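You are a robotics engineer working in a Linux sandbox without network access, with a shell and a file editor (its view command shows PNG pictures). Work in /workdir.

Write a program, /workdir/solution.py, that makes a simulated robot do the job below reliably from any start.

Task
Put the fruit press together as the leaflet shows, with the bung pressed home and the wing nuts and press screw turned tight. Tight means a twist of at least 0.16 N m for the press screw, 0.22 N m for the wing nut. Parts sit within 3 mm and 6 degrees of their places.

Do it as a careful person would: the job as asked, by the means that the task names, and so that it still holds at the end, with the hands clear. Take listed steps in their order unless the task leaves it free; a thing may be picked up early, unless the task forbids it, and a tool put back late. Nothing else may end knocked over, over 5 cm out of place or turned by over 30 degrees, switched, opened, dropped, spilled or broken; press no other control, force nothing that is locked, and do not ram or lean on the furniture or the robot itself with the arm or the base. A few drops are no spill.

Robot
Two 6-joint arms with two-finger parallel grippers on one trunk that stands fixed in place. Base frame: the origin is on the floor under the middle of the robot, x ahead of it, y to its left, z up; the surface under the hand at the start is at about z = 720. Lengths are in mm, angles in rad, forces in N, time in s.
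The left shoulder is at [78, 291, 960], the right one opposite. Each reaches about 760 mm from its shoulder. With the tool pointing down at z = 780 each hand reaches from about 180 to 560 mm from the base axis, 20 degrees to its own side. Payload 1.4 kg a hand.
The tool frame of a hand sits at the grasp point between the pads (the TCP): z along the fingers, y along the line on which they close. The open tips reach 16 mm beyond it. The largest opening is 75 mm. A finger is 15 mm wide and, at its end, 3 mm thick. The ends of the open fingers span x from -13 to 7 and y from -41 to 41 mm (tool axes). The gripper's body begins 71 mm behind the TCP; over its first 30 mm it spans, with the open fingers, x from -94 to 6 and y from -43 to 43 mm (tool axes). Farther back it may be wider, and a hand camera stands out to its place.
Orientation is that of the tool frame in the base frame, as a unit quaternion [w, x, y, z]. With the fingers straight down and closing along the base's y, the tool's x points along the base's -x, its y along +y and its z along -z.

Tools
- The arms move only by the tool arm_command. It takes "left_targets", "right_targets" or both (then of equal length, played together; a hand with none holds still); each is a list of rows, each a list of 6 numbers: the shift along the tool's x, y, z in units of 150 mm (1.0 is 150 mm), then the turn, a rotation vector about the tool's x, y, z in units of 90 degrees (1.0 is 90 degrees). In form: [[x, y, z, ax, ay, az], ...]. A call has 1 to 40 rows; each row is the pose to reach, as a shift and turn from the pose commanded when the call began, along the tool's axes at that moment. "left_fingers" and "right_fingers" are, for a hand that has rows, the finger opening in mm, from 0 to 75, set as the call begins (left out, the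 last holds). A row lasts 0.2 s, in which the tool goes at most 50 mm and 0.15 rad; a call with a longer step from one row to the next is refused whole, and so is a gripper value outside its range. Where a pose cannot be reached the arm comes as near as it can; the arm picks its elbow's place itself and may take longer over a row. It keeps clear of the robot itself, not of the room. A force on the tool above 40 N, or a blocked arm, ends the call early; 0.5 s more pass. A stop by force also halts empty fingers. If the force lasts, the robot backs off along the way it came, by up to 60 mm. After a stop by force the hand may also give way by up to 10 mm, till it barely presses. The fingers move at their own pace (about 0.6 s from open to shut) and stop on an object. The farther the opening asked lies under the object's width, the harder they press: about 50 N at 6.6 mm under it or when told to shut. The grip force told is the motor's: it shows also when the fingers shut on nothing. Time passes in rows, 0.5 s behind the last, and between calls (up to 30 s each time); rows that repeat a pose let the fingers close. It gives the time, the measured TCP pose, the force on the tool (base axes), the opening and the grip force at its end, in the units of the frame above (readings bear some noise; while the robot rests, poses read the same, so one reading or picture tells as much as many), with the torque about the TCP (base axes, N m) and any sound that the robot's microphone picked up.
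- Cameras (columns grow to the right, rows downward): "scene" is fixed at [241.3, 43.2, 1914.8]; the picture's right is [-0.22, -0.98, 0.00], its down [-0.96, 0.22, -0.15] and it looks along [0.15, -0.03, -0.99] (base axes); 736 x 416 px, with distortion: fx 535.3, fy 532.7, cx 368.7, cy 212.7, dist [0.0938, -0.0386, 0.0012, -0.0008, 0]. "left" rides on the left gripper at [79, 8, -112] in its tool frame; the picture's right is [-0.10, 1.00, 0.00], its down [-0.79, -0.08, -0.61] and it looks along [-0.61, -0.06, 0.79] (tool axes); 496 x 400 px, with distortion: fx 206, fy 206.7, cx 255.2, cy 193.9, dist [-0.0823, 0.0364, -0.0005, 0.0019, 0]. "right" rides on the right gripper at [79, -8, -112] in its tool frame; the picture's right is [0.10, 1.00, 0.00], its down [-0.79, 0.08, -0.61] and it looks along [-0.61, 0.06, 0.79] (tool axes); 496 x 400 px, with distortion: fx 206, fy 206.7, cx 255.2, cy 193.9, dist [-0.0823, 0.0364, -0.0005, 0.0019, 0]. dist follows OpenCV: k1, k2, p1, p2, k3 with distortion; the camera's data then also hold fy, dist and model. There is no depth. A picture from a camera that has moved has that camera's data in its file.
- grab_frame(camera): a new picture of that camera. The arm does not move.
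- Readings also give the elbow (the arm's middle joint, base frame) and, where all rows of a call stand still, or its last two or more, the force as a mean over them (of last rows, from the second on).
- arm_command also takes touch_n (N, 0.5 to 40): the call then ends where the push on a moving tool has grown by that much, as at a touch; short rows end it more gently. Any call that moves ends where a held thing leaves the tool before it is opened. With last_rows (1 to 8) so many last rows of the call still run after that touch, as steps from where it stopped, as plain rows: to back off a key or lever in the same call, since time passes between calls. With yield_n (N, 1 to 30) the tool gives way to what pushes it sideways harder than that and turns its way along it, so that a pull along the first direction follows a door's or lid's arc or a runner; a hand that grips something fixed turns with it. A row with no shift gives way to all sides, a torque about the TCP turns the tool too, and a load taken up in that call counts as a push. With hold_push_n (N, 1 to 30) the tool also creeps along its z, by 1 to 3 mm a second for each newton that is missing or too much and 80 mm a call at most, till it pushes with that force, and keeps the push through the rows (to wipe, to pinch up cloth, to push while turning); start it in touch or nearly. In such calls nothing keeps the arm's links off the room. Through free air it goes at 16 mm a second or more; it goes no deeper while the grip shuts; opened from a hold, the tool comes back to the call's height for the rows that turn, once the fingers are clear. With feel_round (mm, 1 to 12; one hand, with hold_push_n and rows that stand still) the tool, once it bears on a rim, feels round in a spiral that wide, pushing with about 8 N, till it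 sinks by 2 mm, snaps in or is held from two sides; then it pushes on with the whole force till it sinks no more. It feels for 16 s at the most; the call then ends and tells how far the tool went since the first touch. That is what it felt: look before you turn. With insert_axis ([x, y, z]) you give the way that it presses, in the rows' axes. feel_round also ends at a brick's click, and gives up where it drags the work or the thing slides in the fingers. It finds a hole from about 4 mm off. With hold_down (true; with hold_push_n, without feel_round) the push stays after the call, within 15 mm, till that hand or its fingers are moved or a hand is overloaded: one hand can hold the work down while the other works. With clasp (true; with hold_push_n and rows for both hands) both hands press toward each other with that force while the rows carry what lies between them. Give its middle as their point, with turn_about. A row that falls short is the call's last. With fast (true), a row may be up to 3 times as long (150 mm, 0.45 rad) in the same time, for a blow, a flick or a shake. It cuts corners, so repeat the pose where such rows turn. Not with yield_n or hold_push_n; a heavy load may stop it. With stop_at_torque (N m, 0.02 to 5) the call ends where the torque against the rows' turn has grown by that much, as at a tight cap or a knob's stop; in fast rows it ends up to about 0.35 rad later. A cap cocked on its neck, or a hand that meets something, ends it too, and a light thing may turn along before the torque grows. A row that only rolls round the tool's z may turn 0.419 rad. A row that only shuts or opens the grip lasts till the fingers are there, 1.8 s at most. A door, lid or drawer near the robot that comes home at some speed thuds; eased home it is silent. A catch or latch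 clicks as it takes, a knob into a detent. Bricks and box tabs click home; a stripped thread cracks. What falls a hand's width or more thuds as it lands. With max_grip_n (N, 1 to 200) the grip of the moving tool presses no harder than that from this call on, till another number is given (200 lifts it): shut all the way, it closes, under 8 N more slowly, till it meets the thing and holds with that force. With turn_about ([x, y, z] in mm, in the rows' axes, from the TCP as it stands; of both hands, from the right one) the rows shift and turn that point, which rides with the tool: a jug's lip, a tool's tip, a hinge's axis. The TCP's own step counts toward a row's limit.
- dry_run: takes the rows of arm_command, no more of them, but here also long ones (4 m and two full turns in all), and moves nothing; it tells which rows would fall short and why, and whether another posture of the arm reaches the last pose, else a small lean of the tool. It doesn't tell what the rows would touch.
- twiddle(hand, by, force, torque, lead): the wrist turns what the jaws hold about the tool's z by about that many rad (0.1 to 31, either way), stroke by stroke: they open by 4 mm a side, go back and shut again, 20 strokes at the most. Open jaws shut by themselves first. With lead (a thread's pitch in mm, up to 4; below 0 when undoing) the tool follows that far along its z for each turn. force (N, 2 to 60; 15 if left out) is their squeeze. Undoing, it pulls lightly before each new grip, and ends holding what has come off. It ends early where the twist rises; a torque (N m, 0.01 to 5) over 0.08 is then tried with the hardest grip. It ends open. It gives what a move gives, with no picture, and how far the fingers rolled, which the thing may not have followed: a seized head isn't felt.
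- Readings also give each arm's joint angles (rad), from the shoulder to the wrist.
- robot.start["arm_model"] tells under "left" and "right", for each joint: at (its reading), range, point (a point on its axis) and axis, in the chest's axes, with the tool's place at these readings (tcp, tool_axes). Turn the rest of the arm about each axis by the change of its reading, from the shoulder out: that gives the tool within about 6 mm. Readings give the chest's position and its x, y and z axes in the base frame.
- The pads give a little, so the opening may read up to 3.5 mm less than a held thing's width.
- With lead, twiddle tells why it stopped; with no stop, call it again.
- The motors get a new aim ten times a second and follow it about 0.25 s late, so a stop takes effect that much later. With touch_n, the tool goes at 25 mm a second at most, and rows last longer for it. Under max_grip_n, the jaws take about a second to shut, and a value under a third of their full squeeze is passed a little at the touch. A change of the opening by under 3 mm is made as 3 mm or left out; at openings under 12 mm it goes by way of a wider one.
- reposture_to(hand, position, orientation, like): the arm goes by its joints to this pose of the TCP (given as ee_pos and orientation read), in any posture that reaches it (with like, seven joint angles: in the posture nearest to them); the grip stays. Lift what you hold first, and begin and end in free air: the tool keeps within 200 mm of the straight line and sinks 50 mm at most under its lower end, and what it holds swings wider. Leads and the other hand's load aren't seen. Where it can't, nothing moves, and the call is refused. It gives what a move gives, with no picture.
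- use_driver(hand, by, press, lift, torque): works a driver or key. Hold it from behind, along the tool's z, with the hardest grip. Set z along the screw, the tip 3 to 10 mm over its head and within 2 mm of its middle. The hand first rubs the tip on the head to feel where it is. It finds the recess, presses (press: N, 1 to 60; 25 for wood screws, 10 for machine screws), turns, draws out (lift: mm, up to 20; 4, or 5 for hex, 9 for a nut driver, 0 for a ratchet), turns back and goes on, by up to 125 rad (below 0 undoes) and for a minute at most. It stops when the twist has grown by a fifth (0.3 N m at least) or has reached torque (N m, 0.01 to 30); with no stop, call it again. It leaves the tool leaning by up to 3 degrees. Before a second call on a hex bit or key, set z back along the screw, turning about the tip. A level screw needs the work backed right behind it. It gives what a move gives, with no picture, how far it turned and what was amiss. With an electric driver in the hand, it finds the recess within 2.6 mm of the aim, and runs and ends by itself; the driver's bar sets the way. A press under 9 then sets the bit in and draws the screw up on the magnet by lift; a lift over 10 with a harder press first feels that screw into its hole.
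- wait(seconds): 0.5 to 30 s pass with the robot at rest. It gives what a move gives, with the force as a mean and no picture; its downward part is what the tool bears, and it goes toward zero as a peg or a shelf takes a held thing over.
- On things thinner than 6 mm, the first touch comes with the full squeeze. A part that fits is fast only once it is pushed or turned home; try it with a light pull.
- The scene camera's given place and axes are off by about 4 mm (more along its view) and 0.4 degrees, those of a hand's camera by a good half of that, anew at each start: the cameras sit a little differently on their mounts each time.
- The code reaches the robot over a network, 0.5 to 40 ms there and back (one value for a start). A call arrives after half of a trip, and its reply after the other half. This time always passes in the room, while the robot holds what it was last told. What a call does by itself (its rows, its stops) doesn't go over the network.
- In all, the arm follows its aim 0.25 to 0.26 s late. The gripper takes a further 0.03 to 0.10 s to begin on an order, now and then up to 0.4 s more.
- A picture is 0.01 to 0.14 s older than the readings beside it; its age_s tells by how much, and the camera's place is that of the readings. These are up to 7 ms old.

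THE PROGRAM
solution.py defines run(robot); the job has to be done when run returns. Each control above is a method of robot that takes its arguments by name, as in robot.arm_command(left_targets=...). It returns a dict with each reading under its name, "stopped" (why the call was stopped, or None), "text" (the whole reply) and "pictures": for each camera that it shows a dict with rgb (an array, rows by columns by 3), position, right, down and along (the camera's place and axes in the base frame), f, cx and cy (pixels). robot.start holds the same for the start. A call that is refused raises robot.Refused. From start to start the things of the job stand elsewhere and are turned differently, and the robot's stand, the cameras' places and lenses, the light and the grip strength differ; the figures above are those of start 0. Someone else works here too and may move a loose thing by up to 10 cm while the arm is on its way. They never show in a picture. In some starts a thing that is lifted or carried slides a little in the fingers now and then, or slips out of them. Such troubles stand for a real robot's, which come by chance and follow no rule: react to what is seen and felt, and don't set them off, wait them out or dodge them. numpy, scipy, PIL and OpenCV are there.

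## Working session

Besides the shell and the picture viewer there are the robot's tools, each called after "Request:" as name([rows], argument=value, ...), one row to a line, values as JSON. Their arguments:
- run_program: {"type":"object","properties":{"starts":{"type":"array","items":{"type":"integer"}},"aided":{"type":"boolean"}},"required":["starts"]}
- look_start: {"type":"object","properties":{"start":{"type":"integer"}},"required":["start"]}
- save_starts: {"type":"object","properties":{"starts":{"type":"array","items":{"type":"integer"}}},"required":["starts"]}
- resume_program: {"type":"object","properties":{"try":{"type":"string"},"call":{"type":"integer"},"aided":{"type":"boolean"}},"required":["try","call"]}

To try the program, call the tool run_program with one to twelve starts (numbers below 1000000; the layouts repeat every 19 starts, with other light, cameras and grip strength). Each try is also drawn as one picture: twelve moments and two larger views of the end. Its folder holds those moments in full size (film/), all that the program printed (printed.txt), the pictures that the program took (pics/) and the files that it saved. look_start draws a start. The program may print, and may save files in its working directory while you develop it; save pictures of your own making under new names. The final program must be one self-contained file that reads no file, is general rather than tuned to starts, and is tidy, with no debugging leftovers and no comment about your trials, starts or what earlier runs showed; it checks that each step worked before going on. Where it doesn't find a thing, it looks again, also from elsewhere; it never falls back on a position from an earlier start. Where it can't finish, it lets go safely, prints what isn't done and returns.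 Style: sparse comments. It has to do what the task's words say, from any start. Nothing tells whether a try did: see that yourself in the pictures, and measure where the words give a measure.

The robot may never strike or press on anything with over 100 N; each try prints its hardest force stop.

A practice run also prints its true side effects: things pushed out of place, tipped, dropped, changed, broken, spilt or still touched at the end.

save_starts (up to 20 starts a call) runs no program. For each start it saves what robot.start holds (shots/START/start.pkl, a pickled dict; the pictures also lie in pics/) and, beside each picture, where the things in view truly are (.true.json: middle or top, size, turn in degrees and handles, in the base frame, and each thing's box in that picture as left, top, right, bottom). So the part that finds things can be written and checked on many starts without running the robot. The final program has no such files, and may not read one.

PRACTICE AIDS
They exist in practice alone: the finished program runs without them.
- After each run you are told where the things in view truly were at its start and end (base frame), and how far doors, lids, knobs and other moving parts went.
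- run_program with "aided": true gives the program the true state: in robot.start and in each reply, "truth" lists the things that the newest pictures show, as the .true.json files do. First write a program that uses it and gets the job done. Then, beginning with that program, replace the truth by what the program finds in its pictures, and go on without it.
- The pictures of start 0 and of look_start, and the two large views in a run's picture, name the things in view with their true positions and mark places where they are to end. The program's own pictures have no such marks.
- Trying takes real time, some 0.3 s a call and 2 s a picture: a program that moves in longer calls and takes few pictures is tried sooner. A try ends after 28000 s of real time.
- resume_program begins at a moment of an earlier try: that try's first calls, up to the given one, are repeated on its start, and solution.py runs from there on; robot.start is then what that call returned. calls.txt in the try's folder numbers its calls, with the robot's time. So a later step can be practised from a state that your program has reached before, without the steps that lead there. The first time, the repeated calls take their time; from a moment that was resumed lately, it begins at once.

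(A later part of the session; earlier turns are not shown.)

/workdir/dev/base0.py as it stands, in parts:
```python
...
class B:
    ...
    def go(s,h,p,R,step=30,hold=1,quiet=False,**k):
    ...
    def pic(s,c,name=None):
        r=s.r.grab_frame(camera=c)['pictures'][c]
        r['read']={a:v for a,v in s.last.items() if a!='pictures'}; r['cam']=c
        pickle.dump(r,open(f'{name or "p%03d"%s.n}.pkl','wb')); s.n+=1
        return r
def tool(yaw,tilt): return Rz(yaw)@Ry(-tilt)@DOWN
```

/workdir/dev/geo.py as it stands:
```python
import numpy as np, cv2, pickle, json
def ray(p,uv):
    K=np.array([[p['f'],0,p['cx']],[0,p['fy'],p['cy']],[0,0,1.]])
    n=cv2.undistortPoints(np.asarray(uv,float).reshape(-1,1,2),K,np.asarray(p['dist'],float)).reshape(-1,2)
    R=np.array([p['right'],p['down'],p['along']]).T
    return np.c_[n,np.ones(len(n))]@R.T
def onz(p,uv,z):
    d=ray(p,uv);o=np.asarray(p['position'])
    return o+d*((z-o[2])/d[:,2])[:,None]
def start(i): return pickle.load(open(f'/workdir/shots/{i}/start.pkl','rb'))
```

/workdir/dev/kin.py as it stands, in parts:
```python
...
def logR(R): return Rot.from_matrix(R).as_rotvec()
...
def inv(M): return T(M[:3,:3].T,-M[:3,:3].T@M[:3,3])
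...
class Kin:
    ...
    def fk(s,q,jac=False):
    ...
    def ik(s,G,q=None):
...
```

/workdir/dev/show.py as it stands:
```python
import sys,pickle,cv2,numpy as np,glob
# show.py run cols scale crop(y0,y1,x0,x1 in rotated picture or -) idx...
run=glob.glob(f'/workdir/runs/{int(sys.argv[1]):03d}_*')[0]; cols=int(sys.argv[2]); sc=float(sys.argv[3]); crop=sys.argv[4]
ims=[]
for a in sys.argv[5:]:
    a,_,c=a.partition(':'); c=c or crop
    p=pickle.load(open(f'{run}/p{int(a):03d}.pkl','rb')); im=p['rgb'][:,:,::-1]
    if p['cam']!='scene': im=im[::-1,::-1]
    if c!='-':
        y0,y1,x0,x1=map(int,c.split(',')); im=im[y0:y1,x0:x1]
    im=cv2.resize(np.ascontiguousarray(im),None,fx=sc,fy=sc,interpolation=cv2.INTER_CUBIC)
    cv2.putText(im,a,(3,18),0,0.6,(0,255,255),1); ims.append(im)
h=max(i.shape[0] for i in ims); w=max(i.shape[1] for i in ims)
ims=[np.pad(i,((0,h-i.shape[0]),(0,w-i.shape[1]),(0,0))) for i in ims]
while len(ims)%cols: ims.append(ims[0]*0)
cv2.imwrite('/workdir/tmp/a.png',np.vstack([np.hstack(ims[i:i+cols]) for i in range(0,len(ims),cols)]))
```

View /workdir/tmp/a.png

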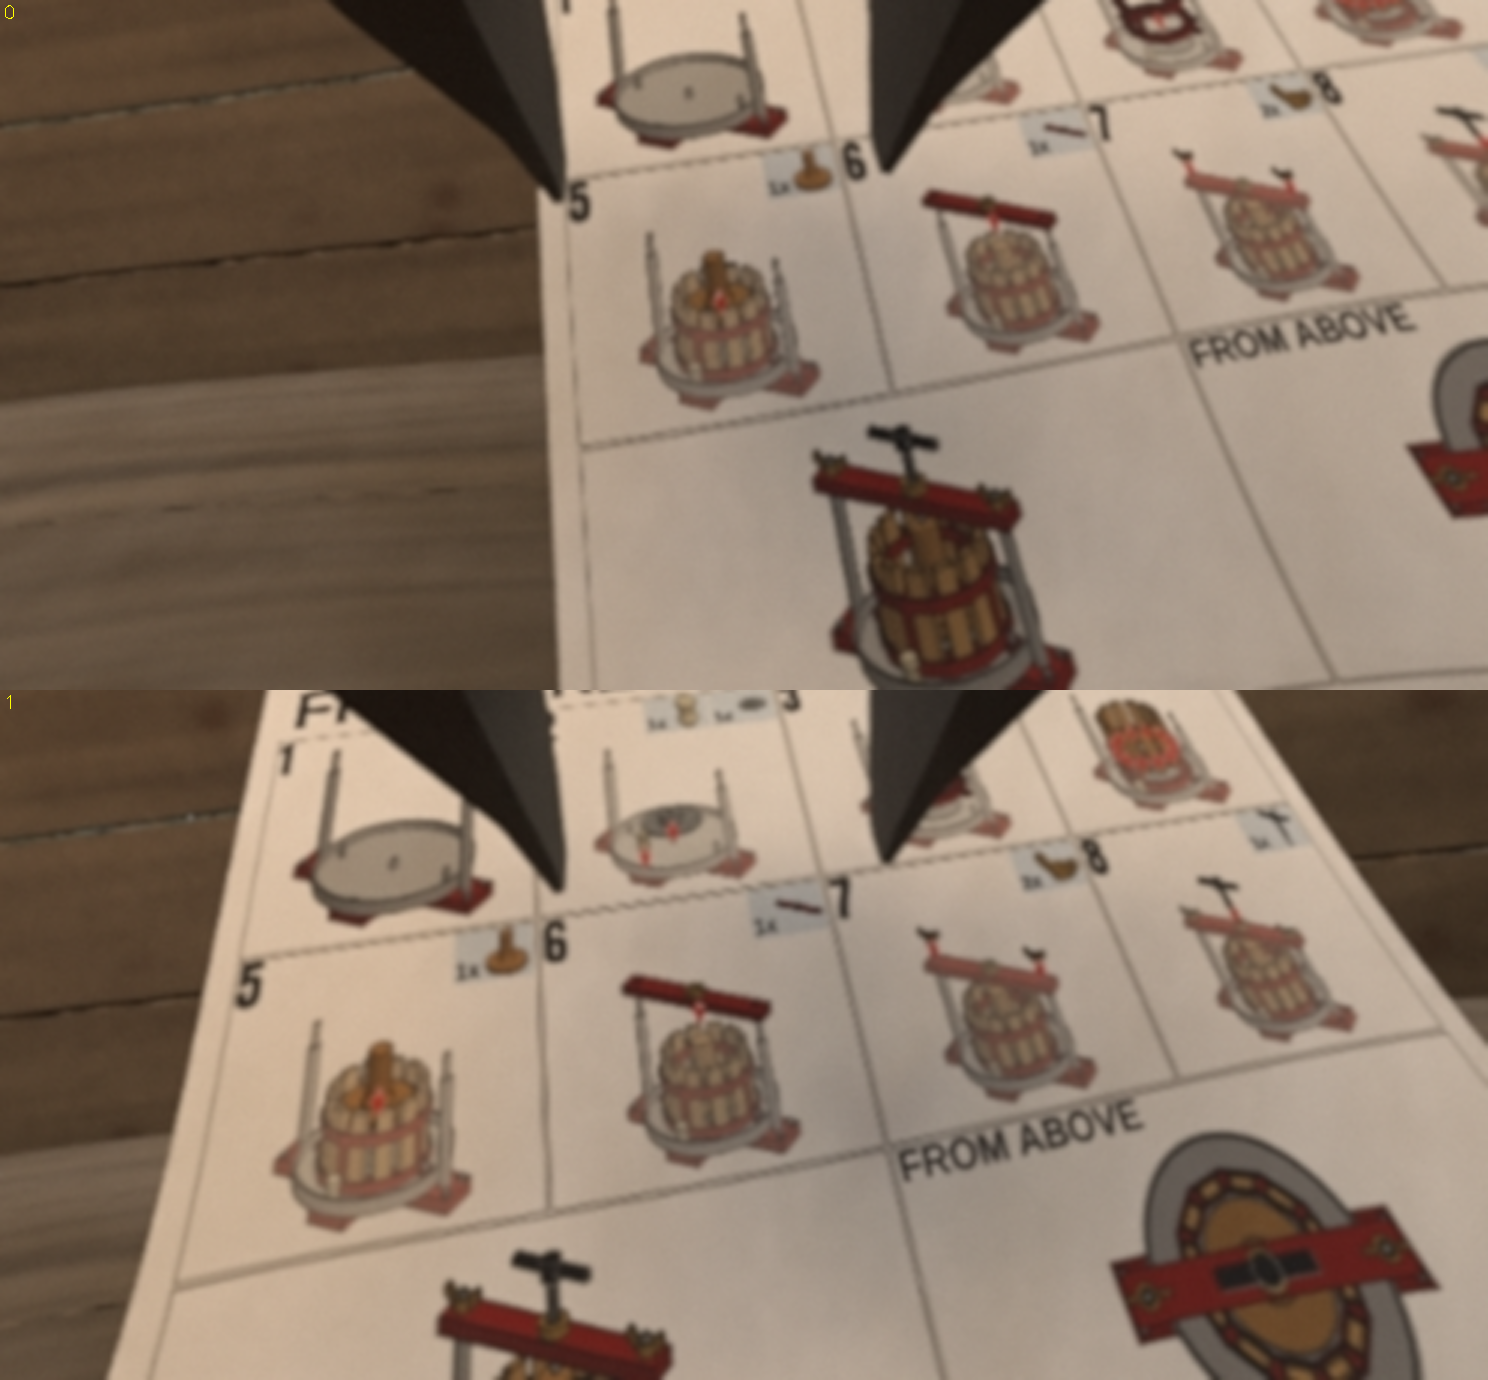

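```bash
cd /workdir; python3 dev/show.py 4 3 1.25 100,400,50,446 4 5 6 7 9 10 11 13 14 16 17 19
```

```text
(no output)
```

View /workdir/tmp/a.png

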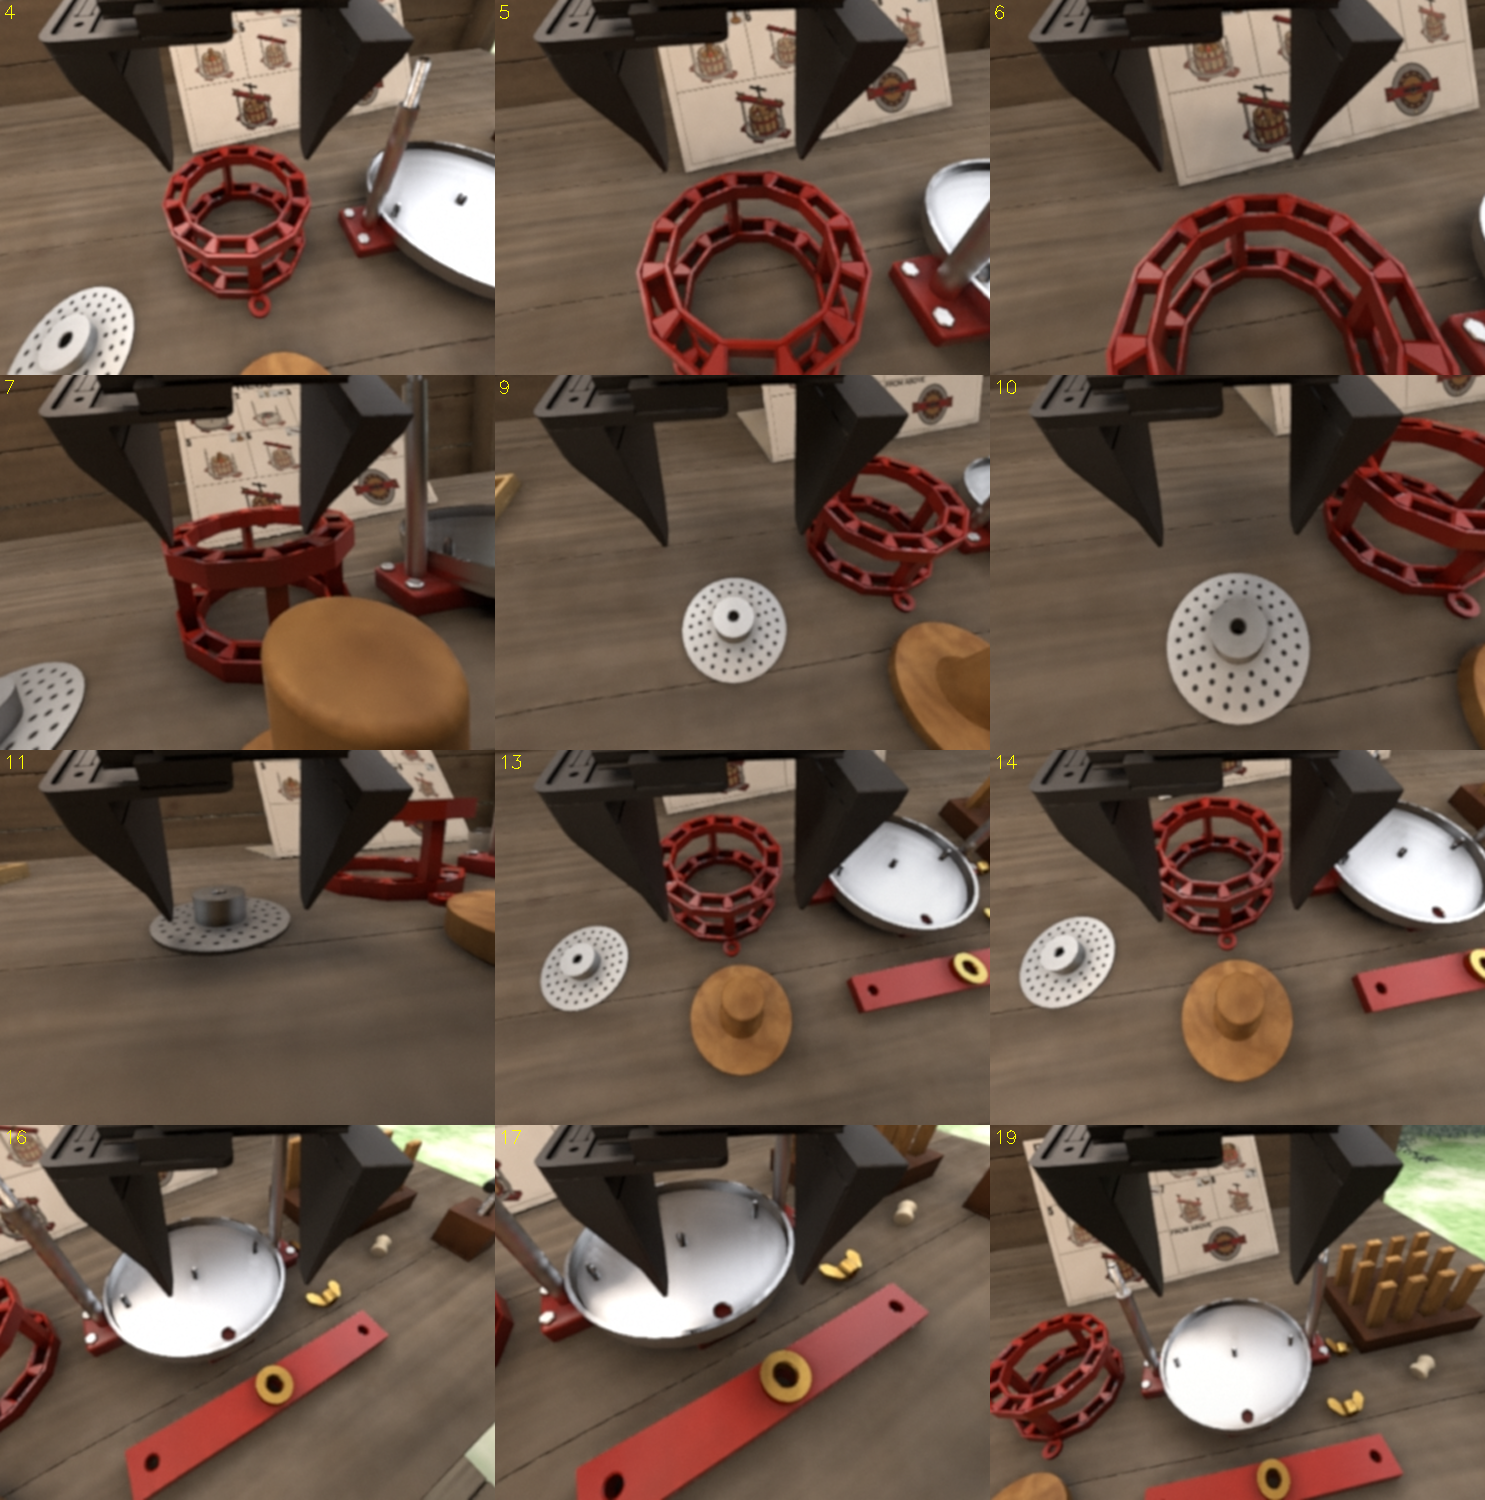

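```bash
cd /workdir/dev; python3 -c "
from geo import *
p=start(1)['pictures']['scene']
print(onz(p,[(1088-736,156),(1167-736,267),(1221-736,227),(1219-736,207)],728).round())
print(onz(p,[(1228-736,190)],820).round())
print(onz(p,[(1056-736,207),(1067-736,240)],740).round())
"
cat > e1.py <<'E'
def run(robot):
    b=B(robot)
    b.go('left',[300,400,1000],tool(0,0))
    h='right'
    b.go(h,[300,-400,1000],tool(0,0))
    b.pic('scene')
    for p,y,t in (([340,-240,900],0,0),([345,-240,790],0,0),([335,-240,760],0,0),([325,-240,755],0,30),([325,-240,765],80,30),([335,-240,765],80,0),([340,-240,900],0,0),
        ([410,-370,930],0,0),([420,-370,880],0,0),([390,-370,880],0,30),([340,-370,830],0,30),([330,-370,790],0,35),([340,-370,900],0,10),
        ([480,-290,900],0,10),([540,-290,880],0,20),([580,-290,870],0,25),([480,-290,900],0,10),([440,-290,850],0,30),
        ([440,-290,1000],20,20),([500,-50,1000],30,40),([430,-40,990],0,25),([430,-40,900],0,20),([430,-40,820],0,10),([500,-40,820],0,20),([560,-40,800],0,30),([460,-40,820],0,20),([430,-40,790],0,30),([400,-40,790],0,50),([400,-40,900],0,50),([400,-40,960],0,60),([400,-140,960],0,60)):
        if b.go(h,p,tool(y,t)): b.pic(h)
E
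cat kin.py base0.py e1.py > ../solution.py
```

```text
[[ 592. -144.  728.]
 [ 298. -215.  728.]
 [ 340. -356.  728.]
 [ 382. -370.  728.]]
[[ 389. -372.  820.]]
[[500. -38. 740.]
 [422. -37. 740.]]
```

Request:
run_program(starts=[1])

```text
start 1: the program ran to its end; ended at 55 s after 65 calls; force stops 0; side effects: none; picture: runs/005_start1/film.png
truly, at the start (base frame, mm): strainer disc middle [347.0, 308.0, 730.0], turned 49.0 degrees; basket cage middle [499.0, 201.0, 756.0], turned -90.0 degrees; stave middle [496.0, -232.0, 773.0], turned 0.0 degrees; stave middle [496.0, -274.0, 773.0], turned 0.0 degrees; stave middle [496.0, -316.0, 773.0], turned 0.0 degrees; stave middle [496.0, -358.0, 773.0], turned 0.0 degrees; stave middle [540.0, -232.0, 773.0], turned 0.0 degrees; stave middle [540.0, -274.0, 773.0], turned 0.0 degrees; stave middle [540.0, -316.0, 773.0], turned 0.0 degrees; stave middle [540.0, -358.0, 773.0], turned 0.0 degrees; stave middle [584.0, -232.0, 773.0], turned 0.0 degrees; stave middle [584.0, -274.0, 773.0], turned 0.0 degrees; stave middle [584.0, -316.0, 773.0], turned 0.0 degrees; stave middle [584.0, -358.0, 773.0], turned 0.0 degrees; press ram middle [335.0, 114.0, 764.0], turned -90.0 degrees; cross beam middle [409.0, -171.0, 733.0], turned -65.0 degrees
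truly, at the end (base frame, mm): strainer disc middle [347.0, 308.0, 730.0], turned 49.0 degrees; basket cage middle [499.0, 201.0, 756.0], turned -90.0 degrees; stave middle [496.0, -232.0, 773.0], turned 0.0 degrees; stave middle [496.0, -274.0, 773.0], turned 0.0 degrees; stave middle [496.0, -316.0, 773.0], turned 0.0 degrees; stave middle [496.0, -358.0, 773.0], turned 0.0 degrees; stave middle [540.0, -232.0, 773.0], turned 0.0 degrees; stave middle [540.0, -274.0, 773.0], turned 0.0 degrees; stave middle [540.0, -316.0, 773.0], turned 0.0 degrees; stave middle [540.0, -358.0, 773.0], turned 0.0 degrees; stave middle [584.0, -232.0, 773.0], turned 0.0 degrees; stave middle [584.0, -274.0, 773.0], turned 0.0 degrees; stave middle [584.0, -316.0, 773.0], turned 0.0 degrees; stave middle [584.0, -358.0, 773.0], turned 0.0 degrees; press ram middle [335.0, 114.0, 764.0], turned -90.0 degrees; cross beam middle [409.0, -171.0, 733.0], turned -65.0 degrees
0  830] err [-4.1  0.8 -3.7] [ 0.1  1.8 -0.3] dq [ 0.2  0.8 -0.3  1.1  0.6  0.3] None [] [1.2, -0.1, 0.3]
right [ 330 -370  790] err [-1.7 -0.2  1.9] [-0.   0.9 -0.7] dq [ 0.3 -0.7 -0.6  2.1  0.8  0.6] None [] [0.5, 0.3, 0.8]
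right [ 340 -370  900] err [ 3.5 -1.   0.1] [-0.2 -1.7  0.4] dq [-0.2 -0.8  0.9 -1.7 -0.5 -0.6] None [] [-2.9, 0.4, -1.1]
right [ 480 -290  900] err [-0.4 -0.3  3.1] [ 0.3 -1.1  0.7] dq [-0.1 -1.4  1.4 -1.2 -0.5 -0.7] None [] [-4.5, -1.1, -1.4]
right [ 540 -290  880] err [-7.7 -0.6  3. ] [0.3 1.  0.3] dq [-0.3 -1.   0.8  1.2 -0.4 -0.4] None [] [-3.0, 0.2, -0.4]
right [ 580 -290  870] err [-7.7 -0.3  3.7] [0.3 0.8 0.3] dq [-0.2 -1.5  1.5  0.7 -0.5 -0.3] None [] [-4.2, -0.6, 0.3]
right [ 480 -290  900] err [ 6.3 -1.  -7.9] [0.1 0.  0.2] dq [-0.2  1.7 -1.  -0.8 -0.1 -0.4] None [] [4.1, -0.5, 0.3]
right [ 440 -290  850] err [-6.8 -1.3 -7. ] [0.2 2.9 0.3] dq [-0.3  1.3 -0.9  2.5 -0.6 -0.5] None [] [2.8, -0.7, -0.6]
right [ 440 -290 1000] err [1.  0.1 1.4] [-0.2 -1.4 -1. ] dq [ 0.2 -1.1  1.3 -1.6  0.6  1. ] None [] [-3.3, 0.2, -1.8]
right [ 500  -50 1000] err [-8.6 -5.3 -2.1] [-0.6  1.2  0.6] dq [-0.1 -1.3  1.7  0.8 -0.5 -0.6] None [] [-2.8, -1.1, -2.1]
right [430 -40 990] err [ 0.1 -1.2  3. ] [ 0.7 -0.5  1.1] dq [-0.3 -1.3  1.4 -1.3 -0.6 -1.2] None [] [-3.6, -3.0, -2.1]
right [430 -40 900] err [0.1 0.1 9.7] [-0.4 -0.9  0.4] dq [ 0.4 -0.8 -0.9  1.2  0.8 -0.3] None [] [0.6, 1.0, 1.1]
right [430 -40 820] err [-6.7 -3.9  1.2] [-1.1  0.4 -0.3] dq [ 0.3 -1.   1.5  0.4  0.7  0.5] None [] [-2.5, -2.3, 0.6]
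right [500 -40 820] err [-6.6  0.6  4.5] [ 0.3  0.8 -0.2] dq [ 0.2 -1.2  1.1  0.7 -0.6  0.6] None [] [-2.9, -1.9, -0.9]
right [560 -40 800] err [-6.1  0.7  5.1] [ 0.4  1.  -0. ] dq [ 0.2 -1.1  0.6  1.2 -0.7  0.5] None [] [-4.2, -2.0, 0.0]
right [460 -40 820] err [  5.1  -2.1 -10.5] [-0.9 -0.   0.3] dq [-0.3  1.9 -0.8 -0.7  0.5 -0.7] None [] [3.3, 1.8, -0.8]
right [430 -40 790] err [ -5.6  -4.5 -11.7] [-1.1  2.7  0.6] dq [-0.4  1.7 -0.8  1.7 -1.1 -0.6] None [] [2.6, 1.6, -1.0]
right [400 -40 790] err [ -5.1  -3.7 -12.7] [-1.2  2.4  0.4] dq [-0.3  1.6 -0.4  1.4 -1.3 -0. ] None [] [1.9, 1.6, -0.7]
right [400 -40 900] err [ 0.7 -1.5 -9.4] [0.3 0.3 0.1] dq [-0.5  0.8  1.4 -2.2 -0.7 -0.1] None [] [0.5, -1.5, -0.3]
right [400 -40 960] err [ -2.2  -1.9 -10. ] [-0.5  1.8 -0. ] dq [-0.4  0.9  0.   1.2 -0.9  0.9] None [] [0.6, 1.4, -0.4]
right [ 400 -140  960] err [-0.3  0.  -2.2] [-0.6  0.7 -1. ] dq [ 0.4  0.9 -0.9  1.5  1.1  0.9] None [] [2.0, 2.6, 1.2]
```

```bash
cd /workdir; grep -c . runs/005_start1/printed.txt; grep UNRE runs/005_start1/printed.txt;  python3 dev/show.py 5 3 2.5 200,400,140,340 2 3 4 5 6 9 10 11 12
```

```text
33
```

View /workdir/tmp/a.png

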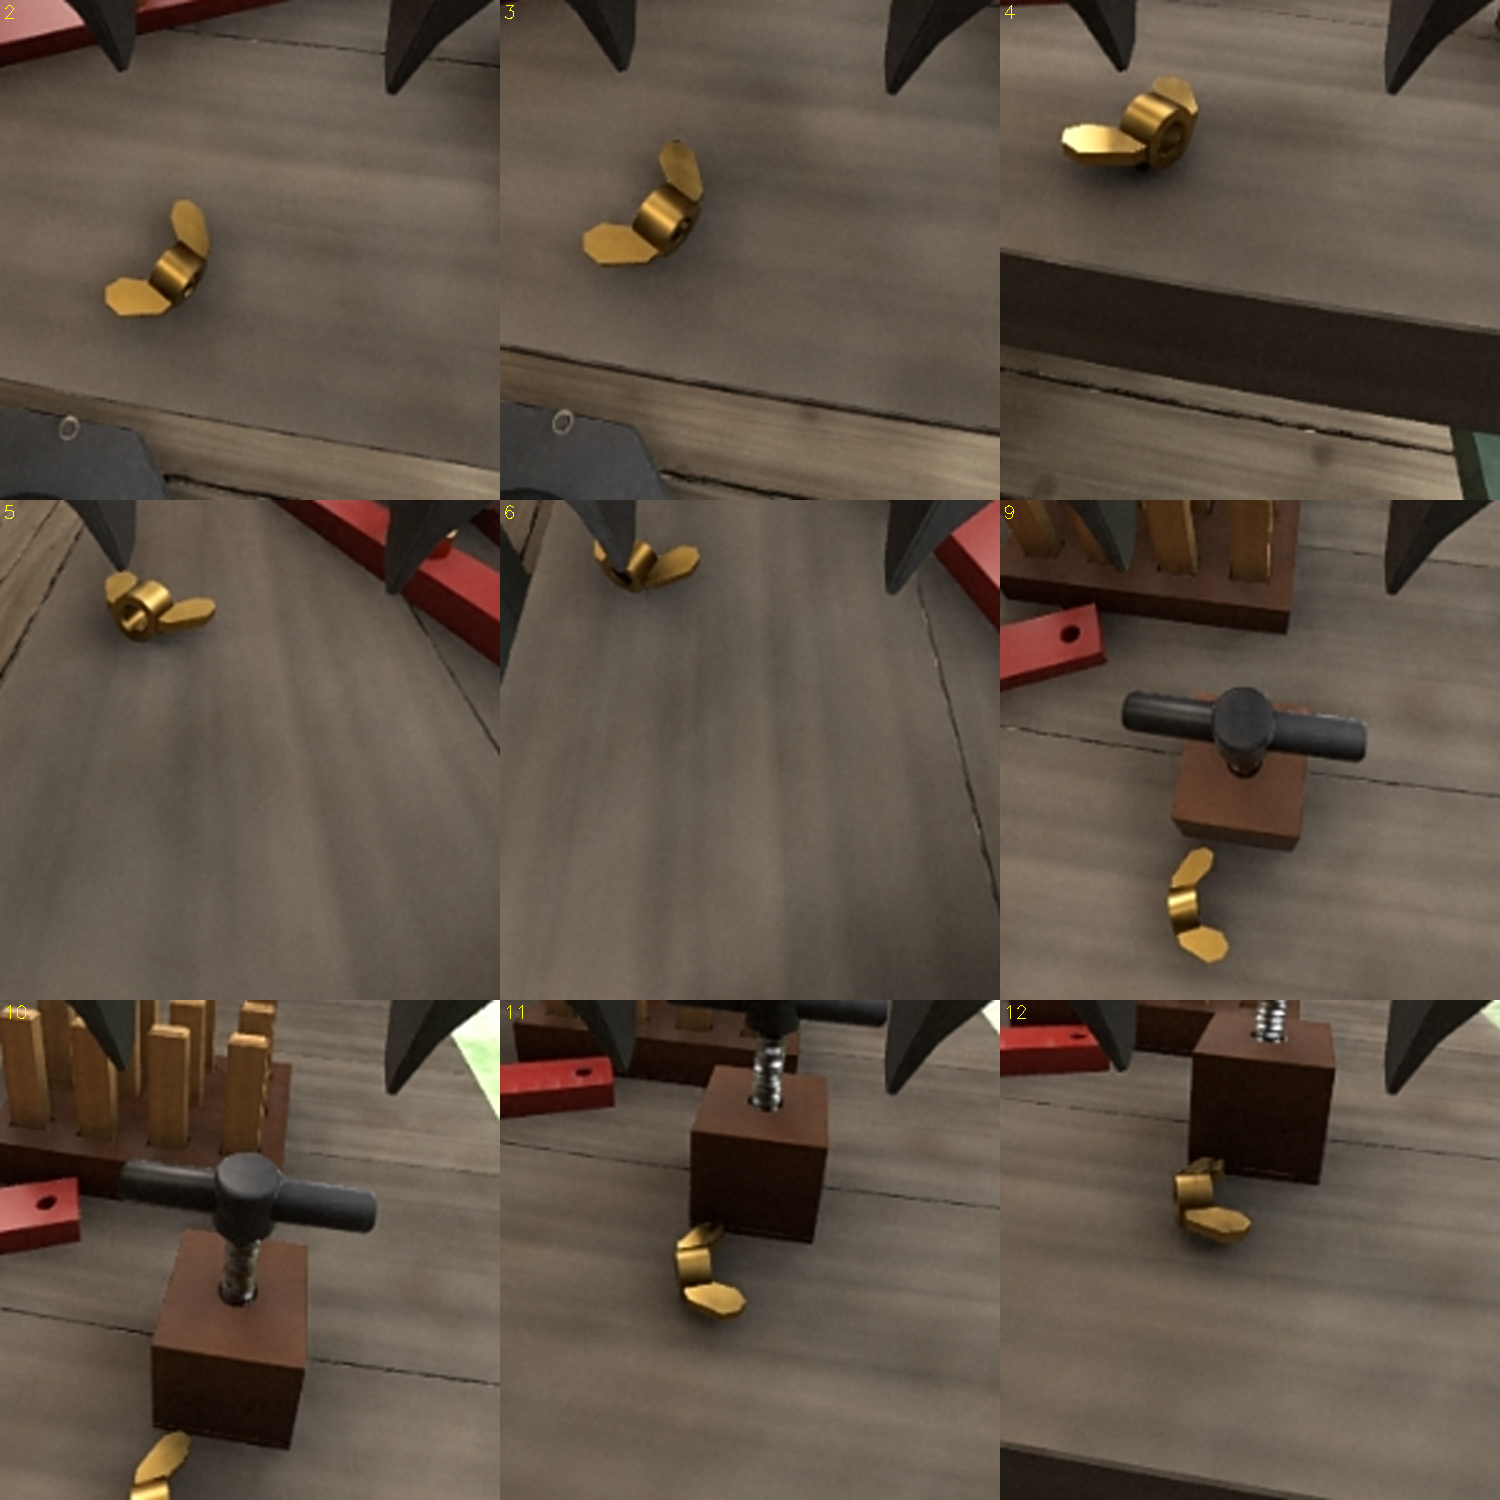

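```bash
cd /workdir; python3 dev/show.py 5 3 1.25 100,400,50,446 14 15 16 18 20 21 22 24 25 27 28 30
```

```text
(no output)
```

View /workdir/tmp/a.png

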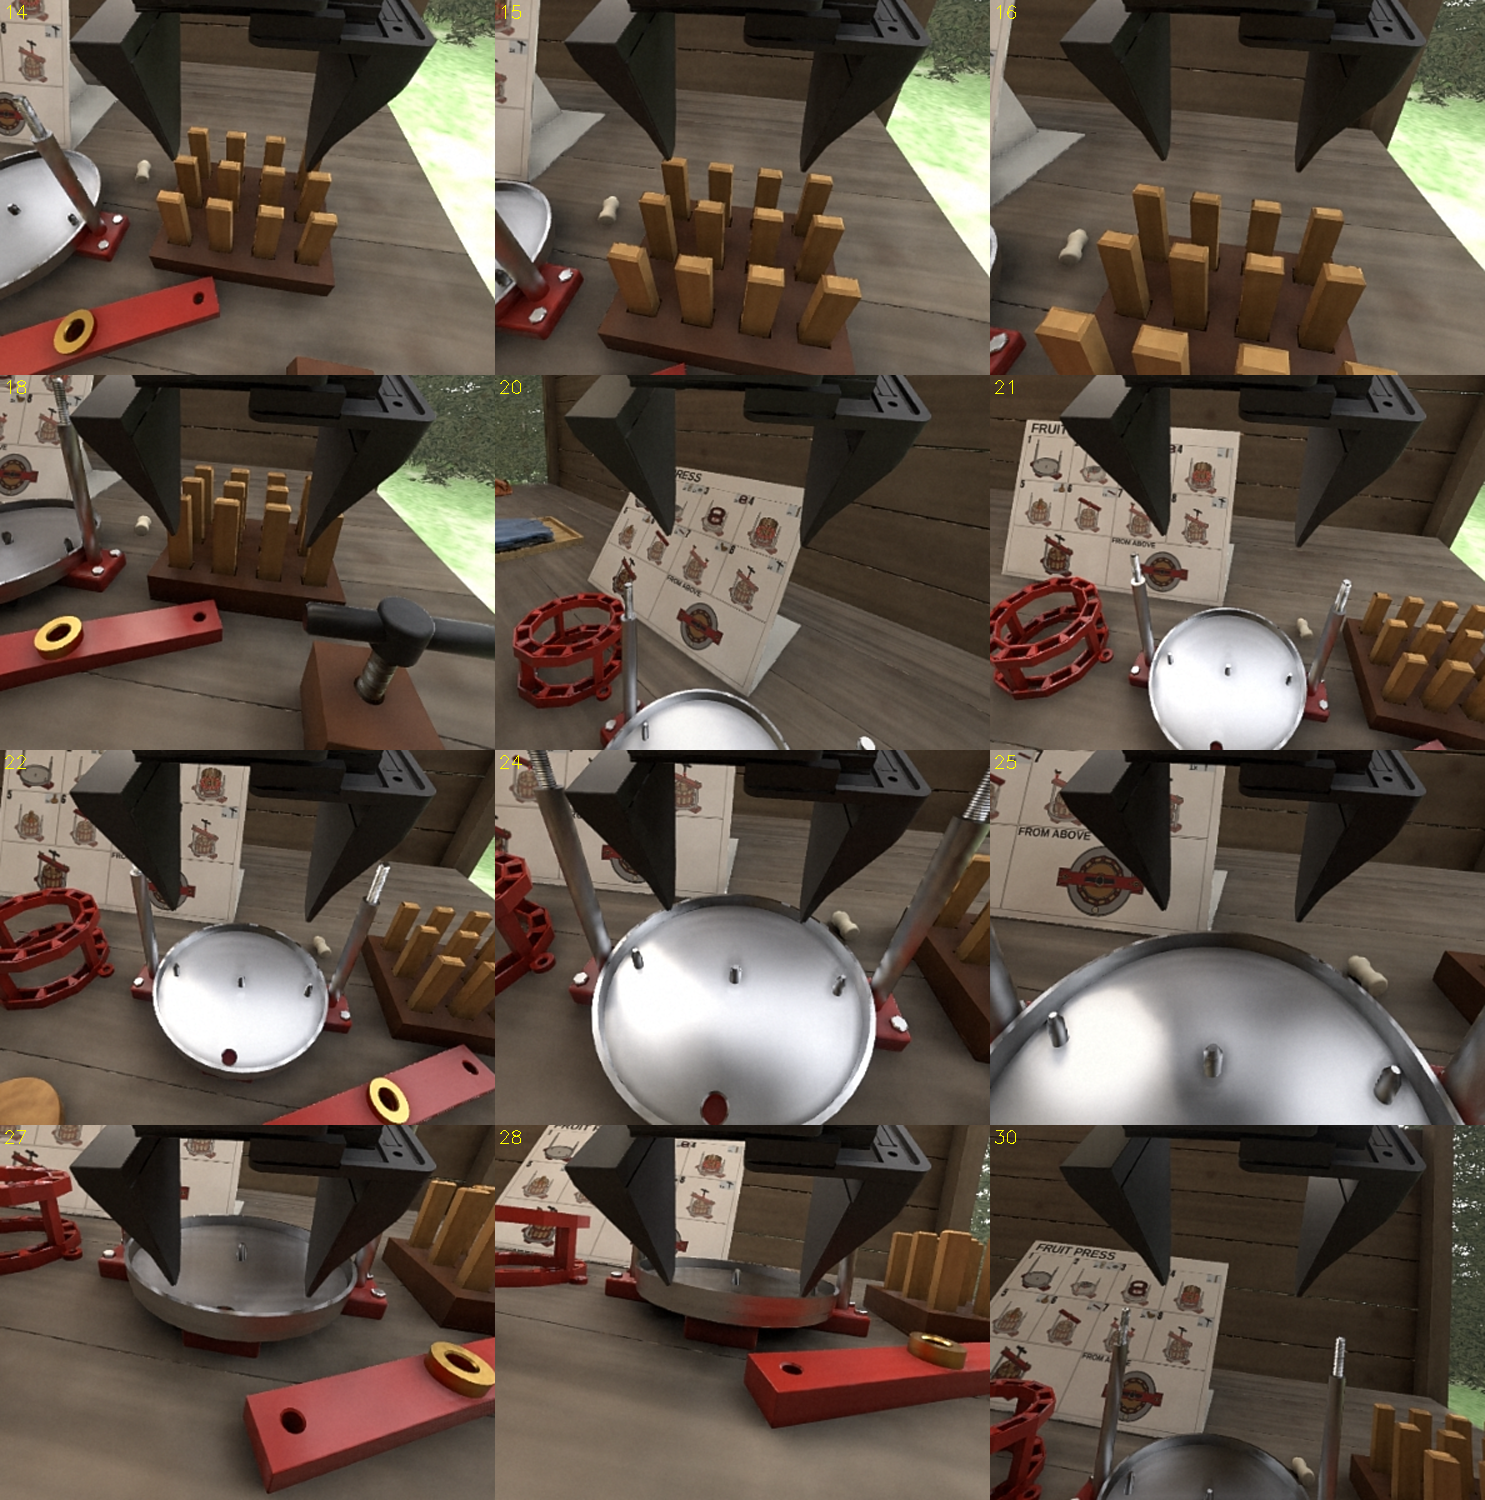

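```bash
cd /workdir
cd dev; cat >> base0.py <<'E'
def qof(r,h): return np.array(r[h+'_joint angles'])[J]
def jrows(b,h,qs,**k):
    rows=[]
    for q in qs:
        G=b.k[h].fk(q); D=inv(b.cmd[h])@G
        rows.append(list(np.r_[D[:3,3]/150,logR(D[:3,:3])/(np.pi/2)]))
    b.last=b.r.arm_command(**{h+'_targets':rows},**k); b.cmd[h]=G
    b.log.append((h,qs[-1].copy(),{a:v for a,v in b.last.items() if a!='pictures'}))
    return qof(b.last,h)
E
cat > e1.py <<'E'
def run(robot):
    b=B(robot); h='right'
    b.go(h,[450,-350,930],tool(0,25))
    q0=b.k[h].ik(b.cmd[h])[0]; b.log=[]
    seq=list(np.arange(0,4.1,0.25))+list(np.arange(3.75,-4.1,-0.25))+[-2,0,2,3,4,5,8,8,8,4,0,-4,-8,-8,-4,0]
    for s in seq: jrows(b,h,[q0+np.radians(s)*np.array([.5,1,1,1,1,1])*0.999]*2 if abs(s)<4.5 else [q0+np.radians(s)*np.array([.5,1,1,1,1,1])]*2)
    pickle.dump((q0,b.log),open('fr.pkl','wb'))
    b.go('left',[380,60,960],tool(0,0))
    b.go(h,[330,-250,1000],tool(60,50))
    b.go(h,[370,-130,1080],tool(85,75))
    for y,f in ((0,75),(0,0),(-90,0),(-90,75),(-45,20),(45,20),(90,20)):
        b.go('left',[380,60,960],tool(y,0),left_fingers=f,hold=4); b.pic(h); b.pic('left')
E
cat kin.py base0.py e1.py > ../solution.py
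```

```text
(no output)
```

Request:
run_program(starts=[1])

```text
start 1: the program crashed; ended at 54 s after 57 calls; force stops 0; side effects: none; picture: runs/006_start1/film.png
truly, at the start (base frame, mm): strainer disc middle [347.0, 308.0, 730.0], turned 49.0 degrees; basket cage middle [499.0, 201.0, 756.0], turned -90.0 degrees; stave middle [496.0, -232.0, 773.0], turned 0.0 degrees; stave middle [496.0, -274.0, 773.0], turned 0.0 degrees; stave middle [496.0, -316.0, 773.0], turned 0.0 degrees; stave middle [496.0, -358.0, 773.0], turned 0.0 degrees; stave middle [540.0, -232.0, 773.0], turned 0.0 degrees; stave middle [540.0, -274.0, 773.0], turned 0.0 degrees; stave middle [540.0, -316.0, 773.0], turned 0.0 degrees; stave middle [540.0, -358.0, 773.0], turned 0.0 degrees; stave middle [584.0, -232.0, 773.0], turned 0.0 degrees; stave middle [584.0, -274.0, 773.0], turned 0.0 degrees; stave middle [584.0, -316.0, 773.0], turned 0.0 degrees; stave middle [584.0, -358.0, 773.0], turned 0.0 degrees; press ram middle [335.0, 114.0, 764.0], turned -90.0 degrees; cross beam middle [409.0, -171.0, 733.0], turned -65.0 degrees
truly, at the end (base frame, mm): strainer disc middle [347.0, 308.0, 730.0], turned 49.0 degrees; basket cage middle [499.0, 201.0, 756.0], turned -90.0 degrees; stave middle [496.0, -232.0, 773.0], turned 0.0 degrees; stave middle [496.0, -274.0, 773.0], turned 0.0 degrees; stave middle [496.0, -316.0, 773.0], turned 0.0 degrees; stave middle [496.0, -358.0, 773.0], turned 0.0 degrees; stave middle [540.0, -232.0, 773.0], turned 0.0 degrees; stave middle [540.0, -274.0, 773.0], turned 0.0 degrees; stave middle [540.0, -316.0, 773.0], turned 0.0 degrees; stave middle [540.0, -358.0, 773.0], turned 0.0 degrees; stave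 middle [584.0, -232.0, 773.0], turned 0.0 degrees; stave middle [584.0, -274.0, 773.0], turned 0.0 degrees; stave middle [584.0, -316.0, 773.0], turned 0.0 degrees; stave middle [584.0, -358.0, 773.0], turned 0.0 degrees; press ram middle [335.0, 114.0, 764.0], turned -90.0 degrees; cross beam middle [409.0, -171.0, 733.0], turned -65.0 degrees
right [ 450 -350  930] err [-4.   1.3  4.8] [0.3 0.  0.9] dq [-0.1 -0.9 -0.1  1.2 -0.6 -0.7] None [] [0.0, -0.6, 0.4]
Traceback (most recent call last):
  File "solution.py", line 87, in run
    for s in seq: jrows(b,h,[q0+np.radians(s)*np.array([.5,1,1,1,1,1])*0.999]*2 if abs(s)<4.5 else [q0+np.radians(s)*np.array([.5,1,1,1,1,1])]*2)
                  ~~~~~^^^^^^^^^^^^^^^^^^^^^^^^^^^^^^^^^^^^^^^^^^^^^^^^^^^^^^^^^^^^^^^^^^^^^^^^^^^^^^^^^^^^^^^^^^^^^^^^^^^^^^^^^^^^^^^^^^^^^^^^^^
  File "solution.py", line 79, in jrows
    b.last=b.r.arm_command(**{h+'_targets':rows},**k); b.cmd[h]=G
           ~~~~~~~~~~~~~~~^^^^^^^^^^^^^^^^^^^^^^^^^^^
Refused: row 1 steps farther than a row can; nothing moved
```

```bash
cd /workdir/dev; python3 - <<'E'
s=open('e1.py').read()
s=s.replace("for s in seq: jrows(b,h,[q0+np.radians(s)*np.array([.5,1,1,1,1,1])*0.999]*2 if abs(s)<4.5 else [q0+np.radians(s)*np.array([.5,1,1,1,1,1])]*2)",
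"""p=0
    for s in seq:
        jrows(b,h,[q0+np.radians(u)*np.array([.5,1,1,1,1,1]) for u in ((s+p)/2,s)]); p=s""")
open('e1.py','w').write(s)
E
cat kin.py base0.py e1.py > ../solution.py
```

```text
(no output)
```

Request:
run_program(starts=[1])

```text
start 1: the program ran to its end; ended at 89 s after 89 calls; force stops 0; side effects: none; picture: runs/007_start1/film.png
truly, at the start (base frame, mm): strainer disc middle [347.0, 308.0, 730.0], turned 49.0 degrees; basket cage middle [499.0, 201.0, 756.0], turned -90.0 degrees; stave middle [496.0, -232.0, 773.0], turned 0.0 degrees; stave middle [496.0, -274.0, 773.0], turned 0.0 degrees; stave middle [496.0, -316.0, 773.0], turned 0.0 degrees; stave middle [496.0, -358.0, 773.0], turned 0.0 degrees; stave middle [540.0, -232.0, 773.0], turned 0.0 degrees; stave middle [540.0, -274.0, 773.0], turned 0.0 degrees; stave middle [540.0, -316.0, 773.0], turned 0.0 degrees; stave middle [540.0, -358.0, 773.0], turned 0.0 degrees; stave middle [584.0, -232.0, 773.0], turned 0.0 degrees; stave middle [584.0, -274.0, 773.0], turned 0.0 degrees; stave middle [584.0, -316.0, 773.0], turned 0.0 degrees; stave middle [584.0, -358.0, 773.0], turned 0.0 degrees; press ram middle [335.0, 114.0, 764.0], turned -90.0 degrees; cross beam middle [409.0, -171.0, 733.0], turned -65.0 degrees
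truly, at the end (base frame, mm): strainer disc middle [347.0, 308.0, 730.0], turned 49.0 degrees; basket cage middle [499.0, 201.0, 756.0], turned -90.0 degrees; stave middle [496.0, -232.0, 773.0], turned 0.0 degrees; stave middle [496.0, -274.0, 773.0], turned 0.0 degrees; stave middle [540.0, -232.0, 773.0], turned 0.0 degrees; stave middle [540.0, -274.0, 773.0], turned 0.0 degrees; stave middle [540.0, -316.0, 773.0], turned 0.0 degrees; stave middle [540.0, -358.0, 773.0], turned 0.0 degrees; stave middle [584.0, -232.0, 773.0], turned 0.0 degrees; stave middle [584.0, -274.0, 773.0], turned 0.0 degrees; stave middle [584.0, -316.0, 773.0], turned 0.0 degrees; stave middle [584.0, -358.0, 773.0], turned 0.0 degrees; press ram middle [335.0, 114.0, 764.0], turned -90.0 degrees; cross beam middle [409.0, -171.0, 733.0], turned -65.0 degrees; wing nut middle [299.0, -216.0, 728.0], turned 153.0 degrees; wing nut middle [338.0, -356.0, 728.0], turned 21.0 degrees
right [ 450 -350  930] err [-4.6  1.5  4.2] [0.3 0.3 0.9] dq [-0.1 -0.9  0.   1.3 -0.7 -0.7] None [] [-0.3, -0.5, 0.3]
left [380  60 960] err [0.3 0.8 3. ] [-0.9 -0.3 -0.9] dq [-0.3 -0.7  0.4 -0.4 -0.6 -1.1] None [] [-3.0, 2.2, -1.7]
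right [ 330 -250 1000] err [ 6.9 -3.2  0.7] [-0.8 -0.5 -1. ] dq [ 0.   0.6 -0.6 -1.3  1.1  1. ] None [] [2.1, 0.6, 0.8]
right [ 370 -130 1080] err [-2.8 -4.8 -7. ] [-1.3  0.5 -0.7] dq [-0.4 -0.5  1.   1.4  1.3 -1.2] None [] [-1.9, 1.2, -1.3]
left [380  60 960] err [0.  0.8 3.1] [-0.8 -0.2 -0.3] dq [-0.3 -0.7  0.4 -0.4 -0.5 -0.6] None [] [-2.3, 1.9, -0.9]
left [380  60 960] err [0.1 0.8 3. ] [-0.8 -0.2 -0.3] dq [-0.3 -0.7  0.4 -0.4 -0.5 -0.5] None [] [-1.3, 0.6, 0.3]
left [380  60 960] err [ 0.7  0.6 -7.3] [0.5 1.3 1.1] dq [-0.4  1.5 -0.8  0.5 -0.5  0.7] None [] [2.8, -1.8, 1.2]
left [380  60 960] err [ 1.1  1.1 -7.5] [0.5 1.5 1.1] dq [-0.5  1.7 -0.9  0.6 -0.5  0.7] None [] [0.1, 0.8, -1.1]
left [380  60 960] err [-2.2 -1.8  3.2] [-0.7 -0.1 -0.8] dq [ 0.2 -0.8  0.5 -0.3 -0.5 -0.6] None [] [-3.1, 2.4, -1.2]
left [380  60 960] err [-1.6 -2.2 -6.5] [ 0.4  1.5 -1. ] dq [ 0.2  1.6 -0.9  0.7 -0.5 -0.8] None [] [2.7, -2.3, 0.8]
UNREACH left [380, 60, 960] 0.0017440922126137407 [ 2.47  1.66  1.39  0.22  1.54 -0.06]
```

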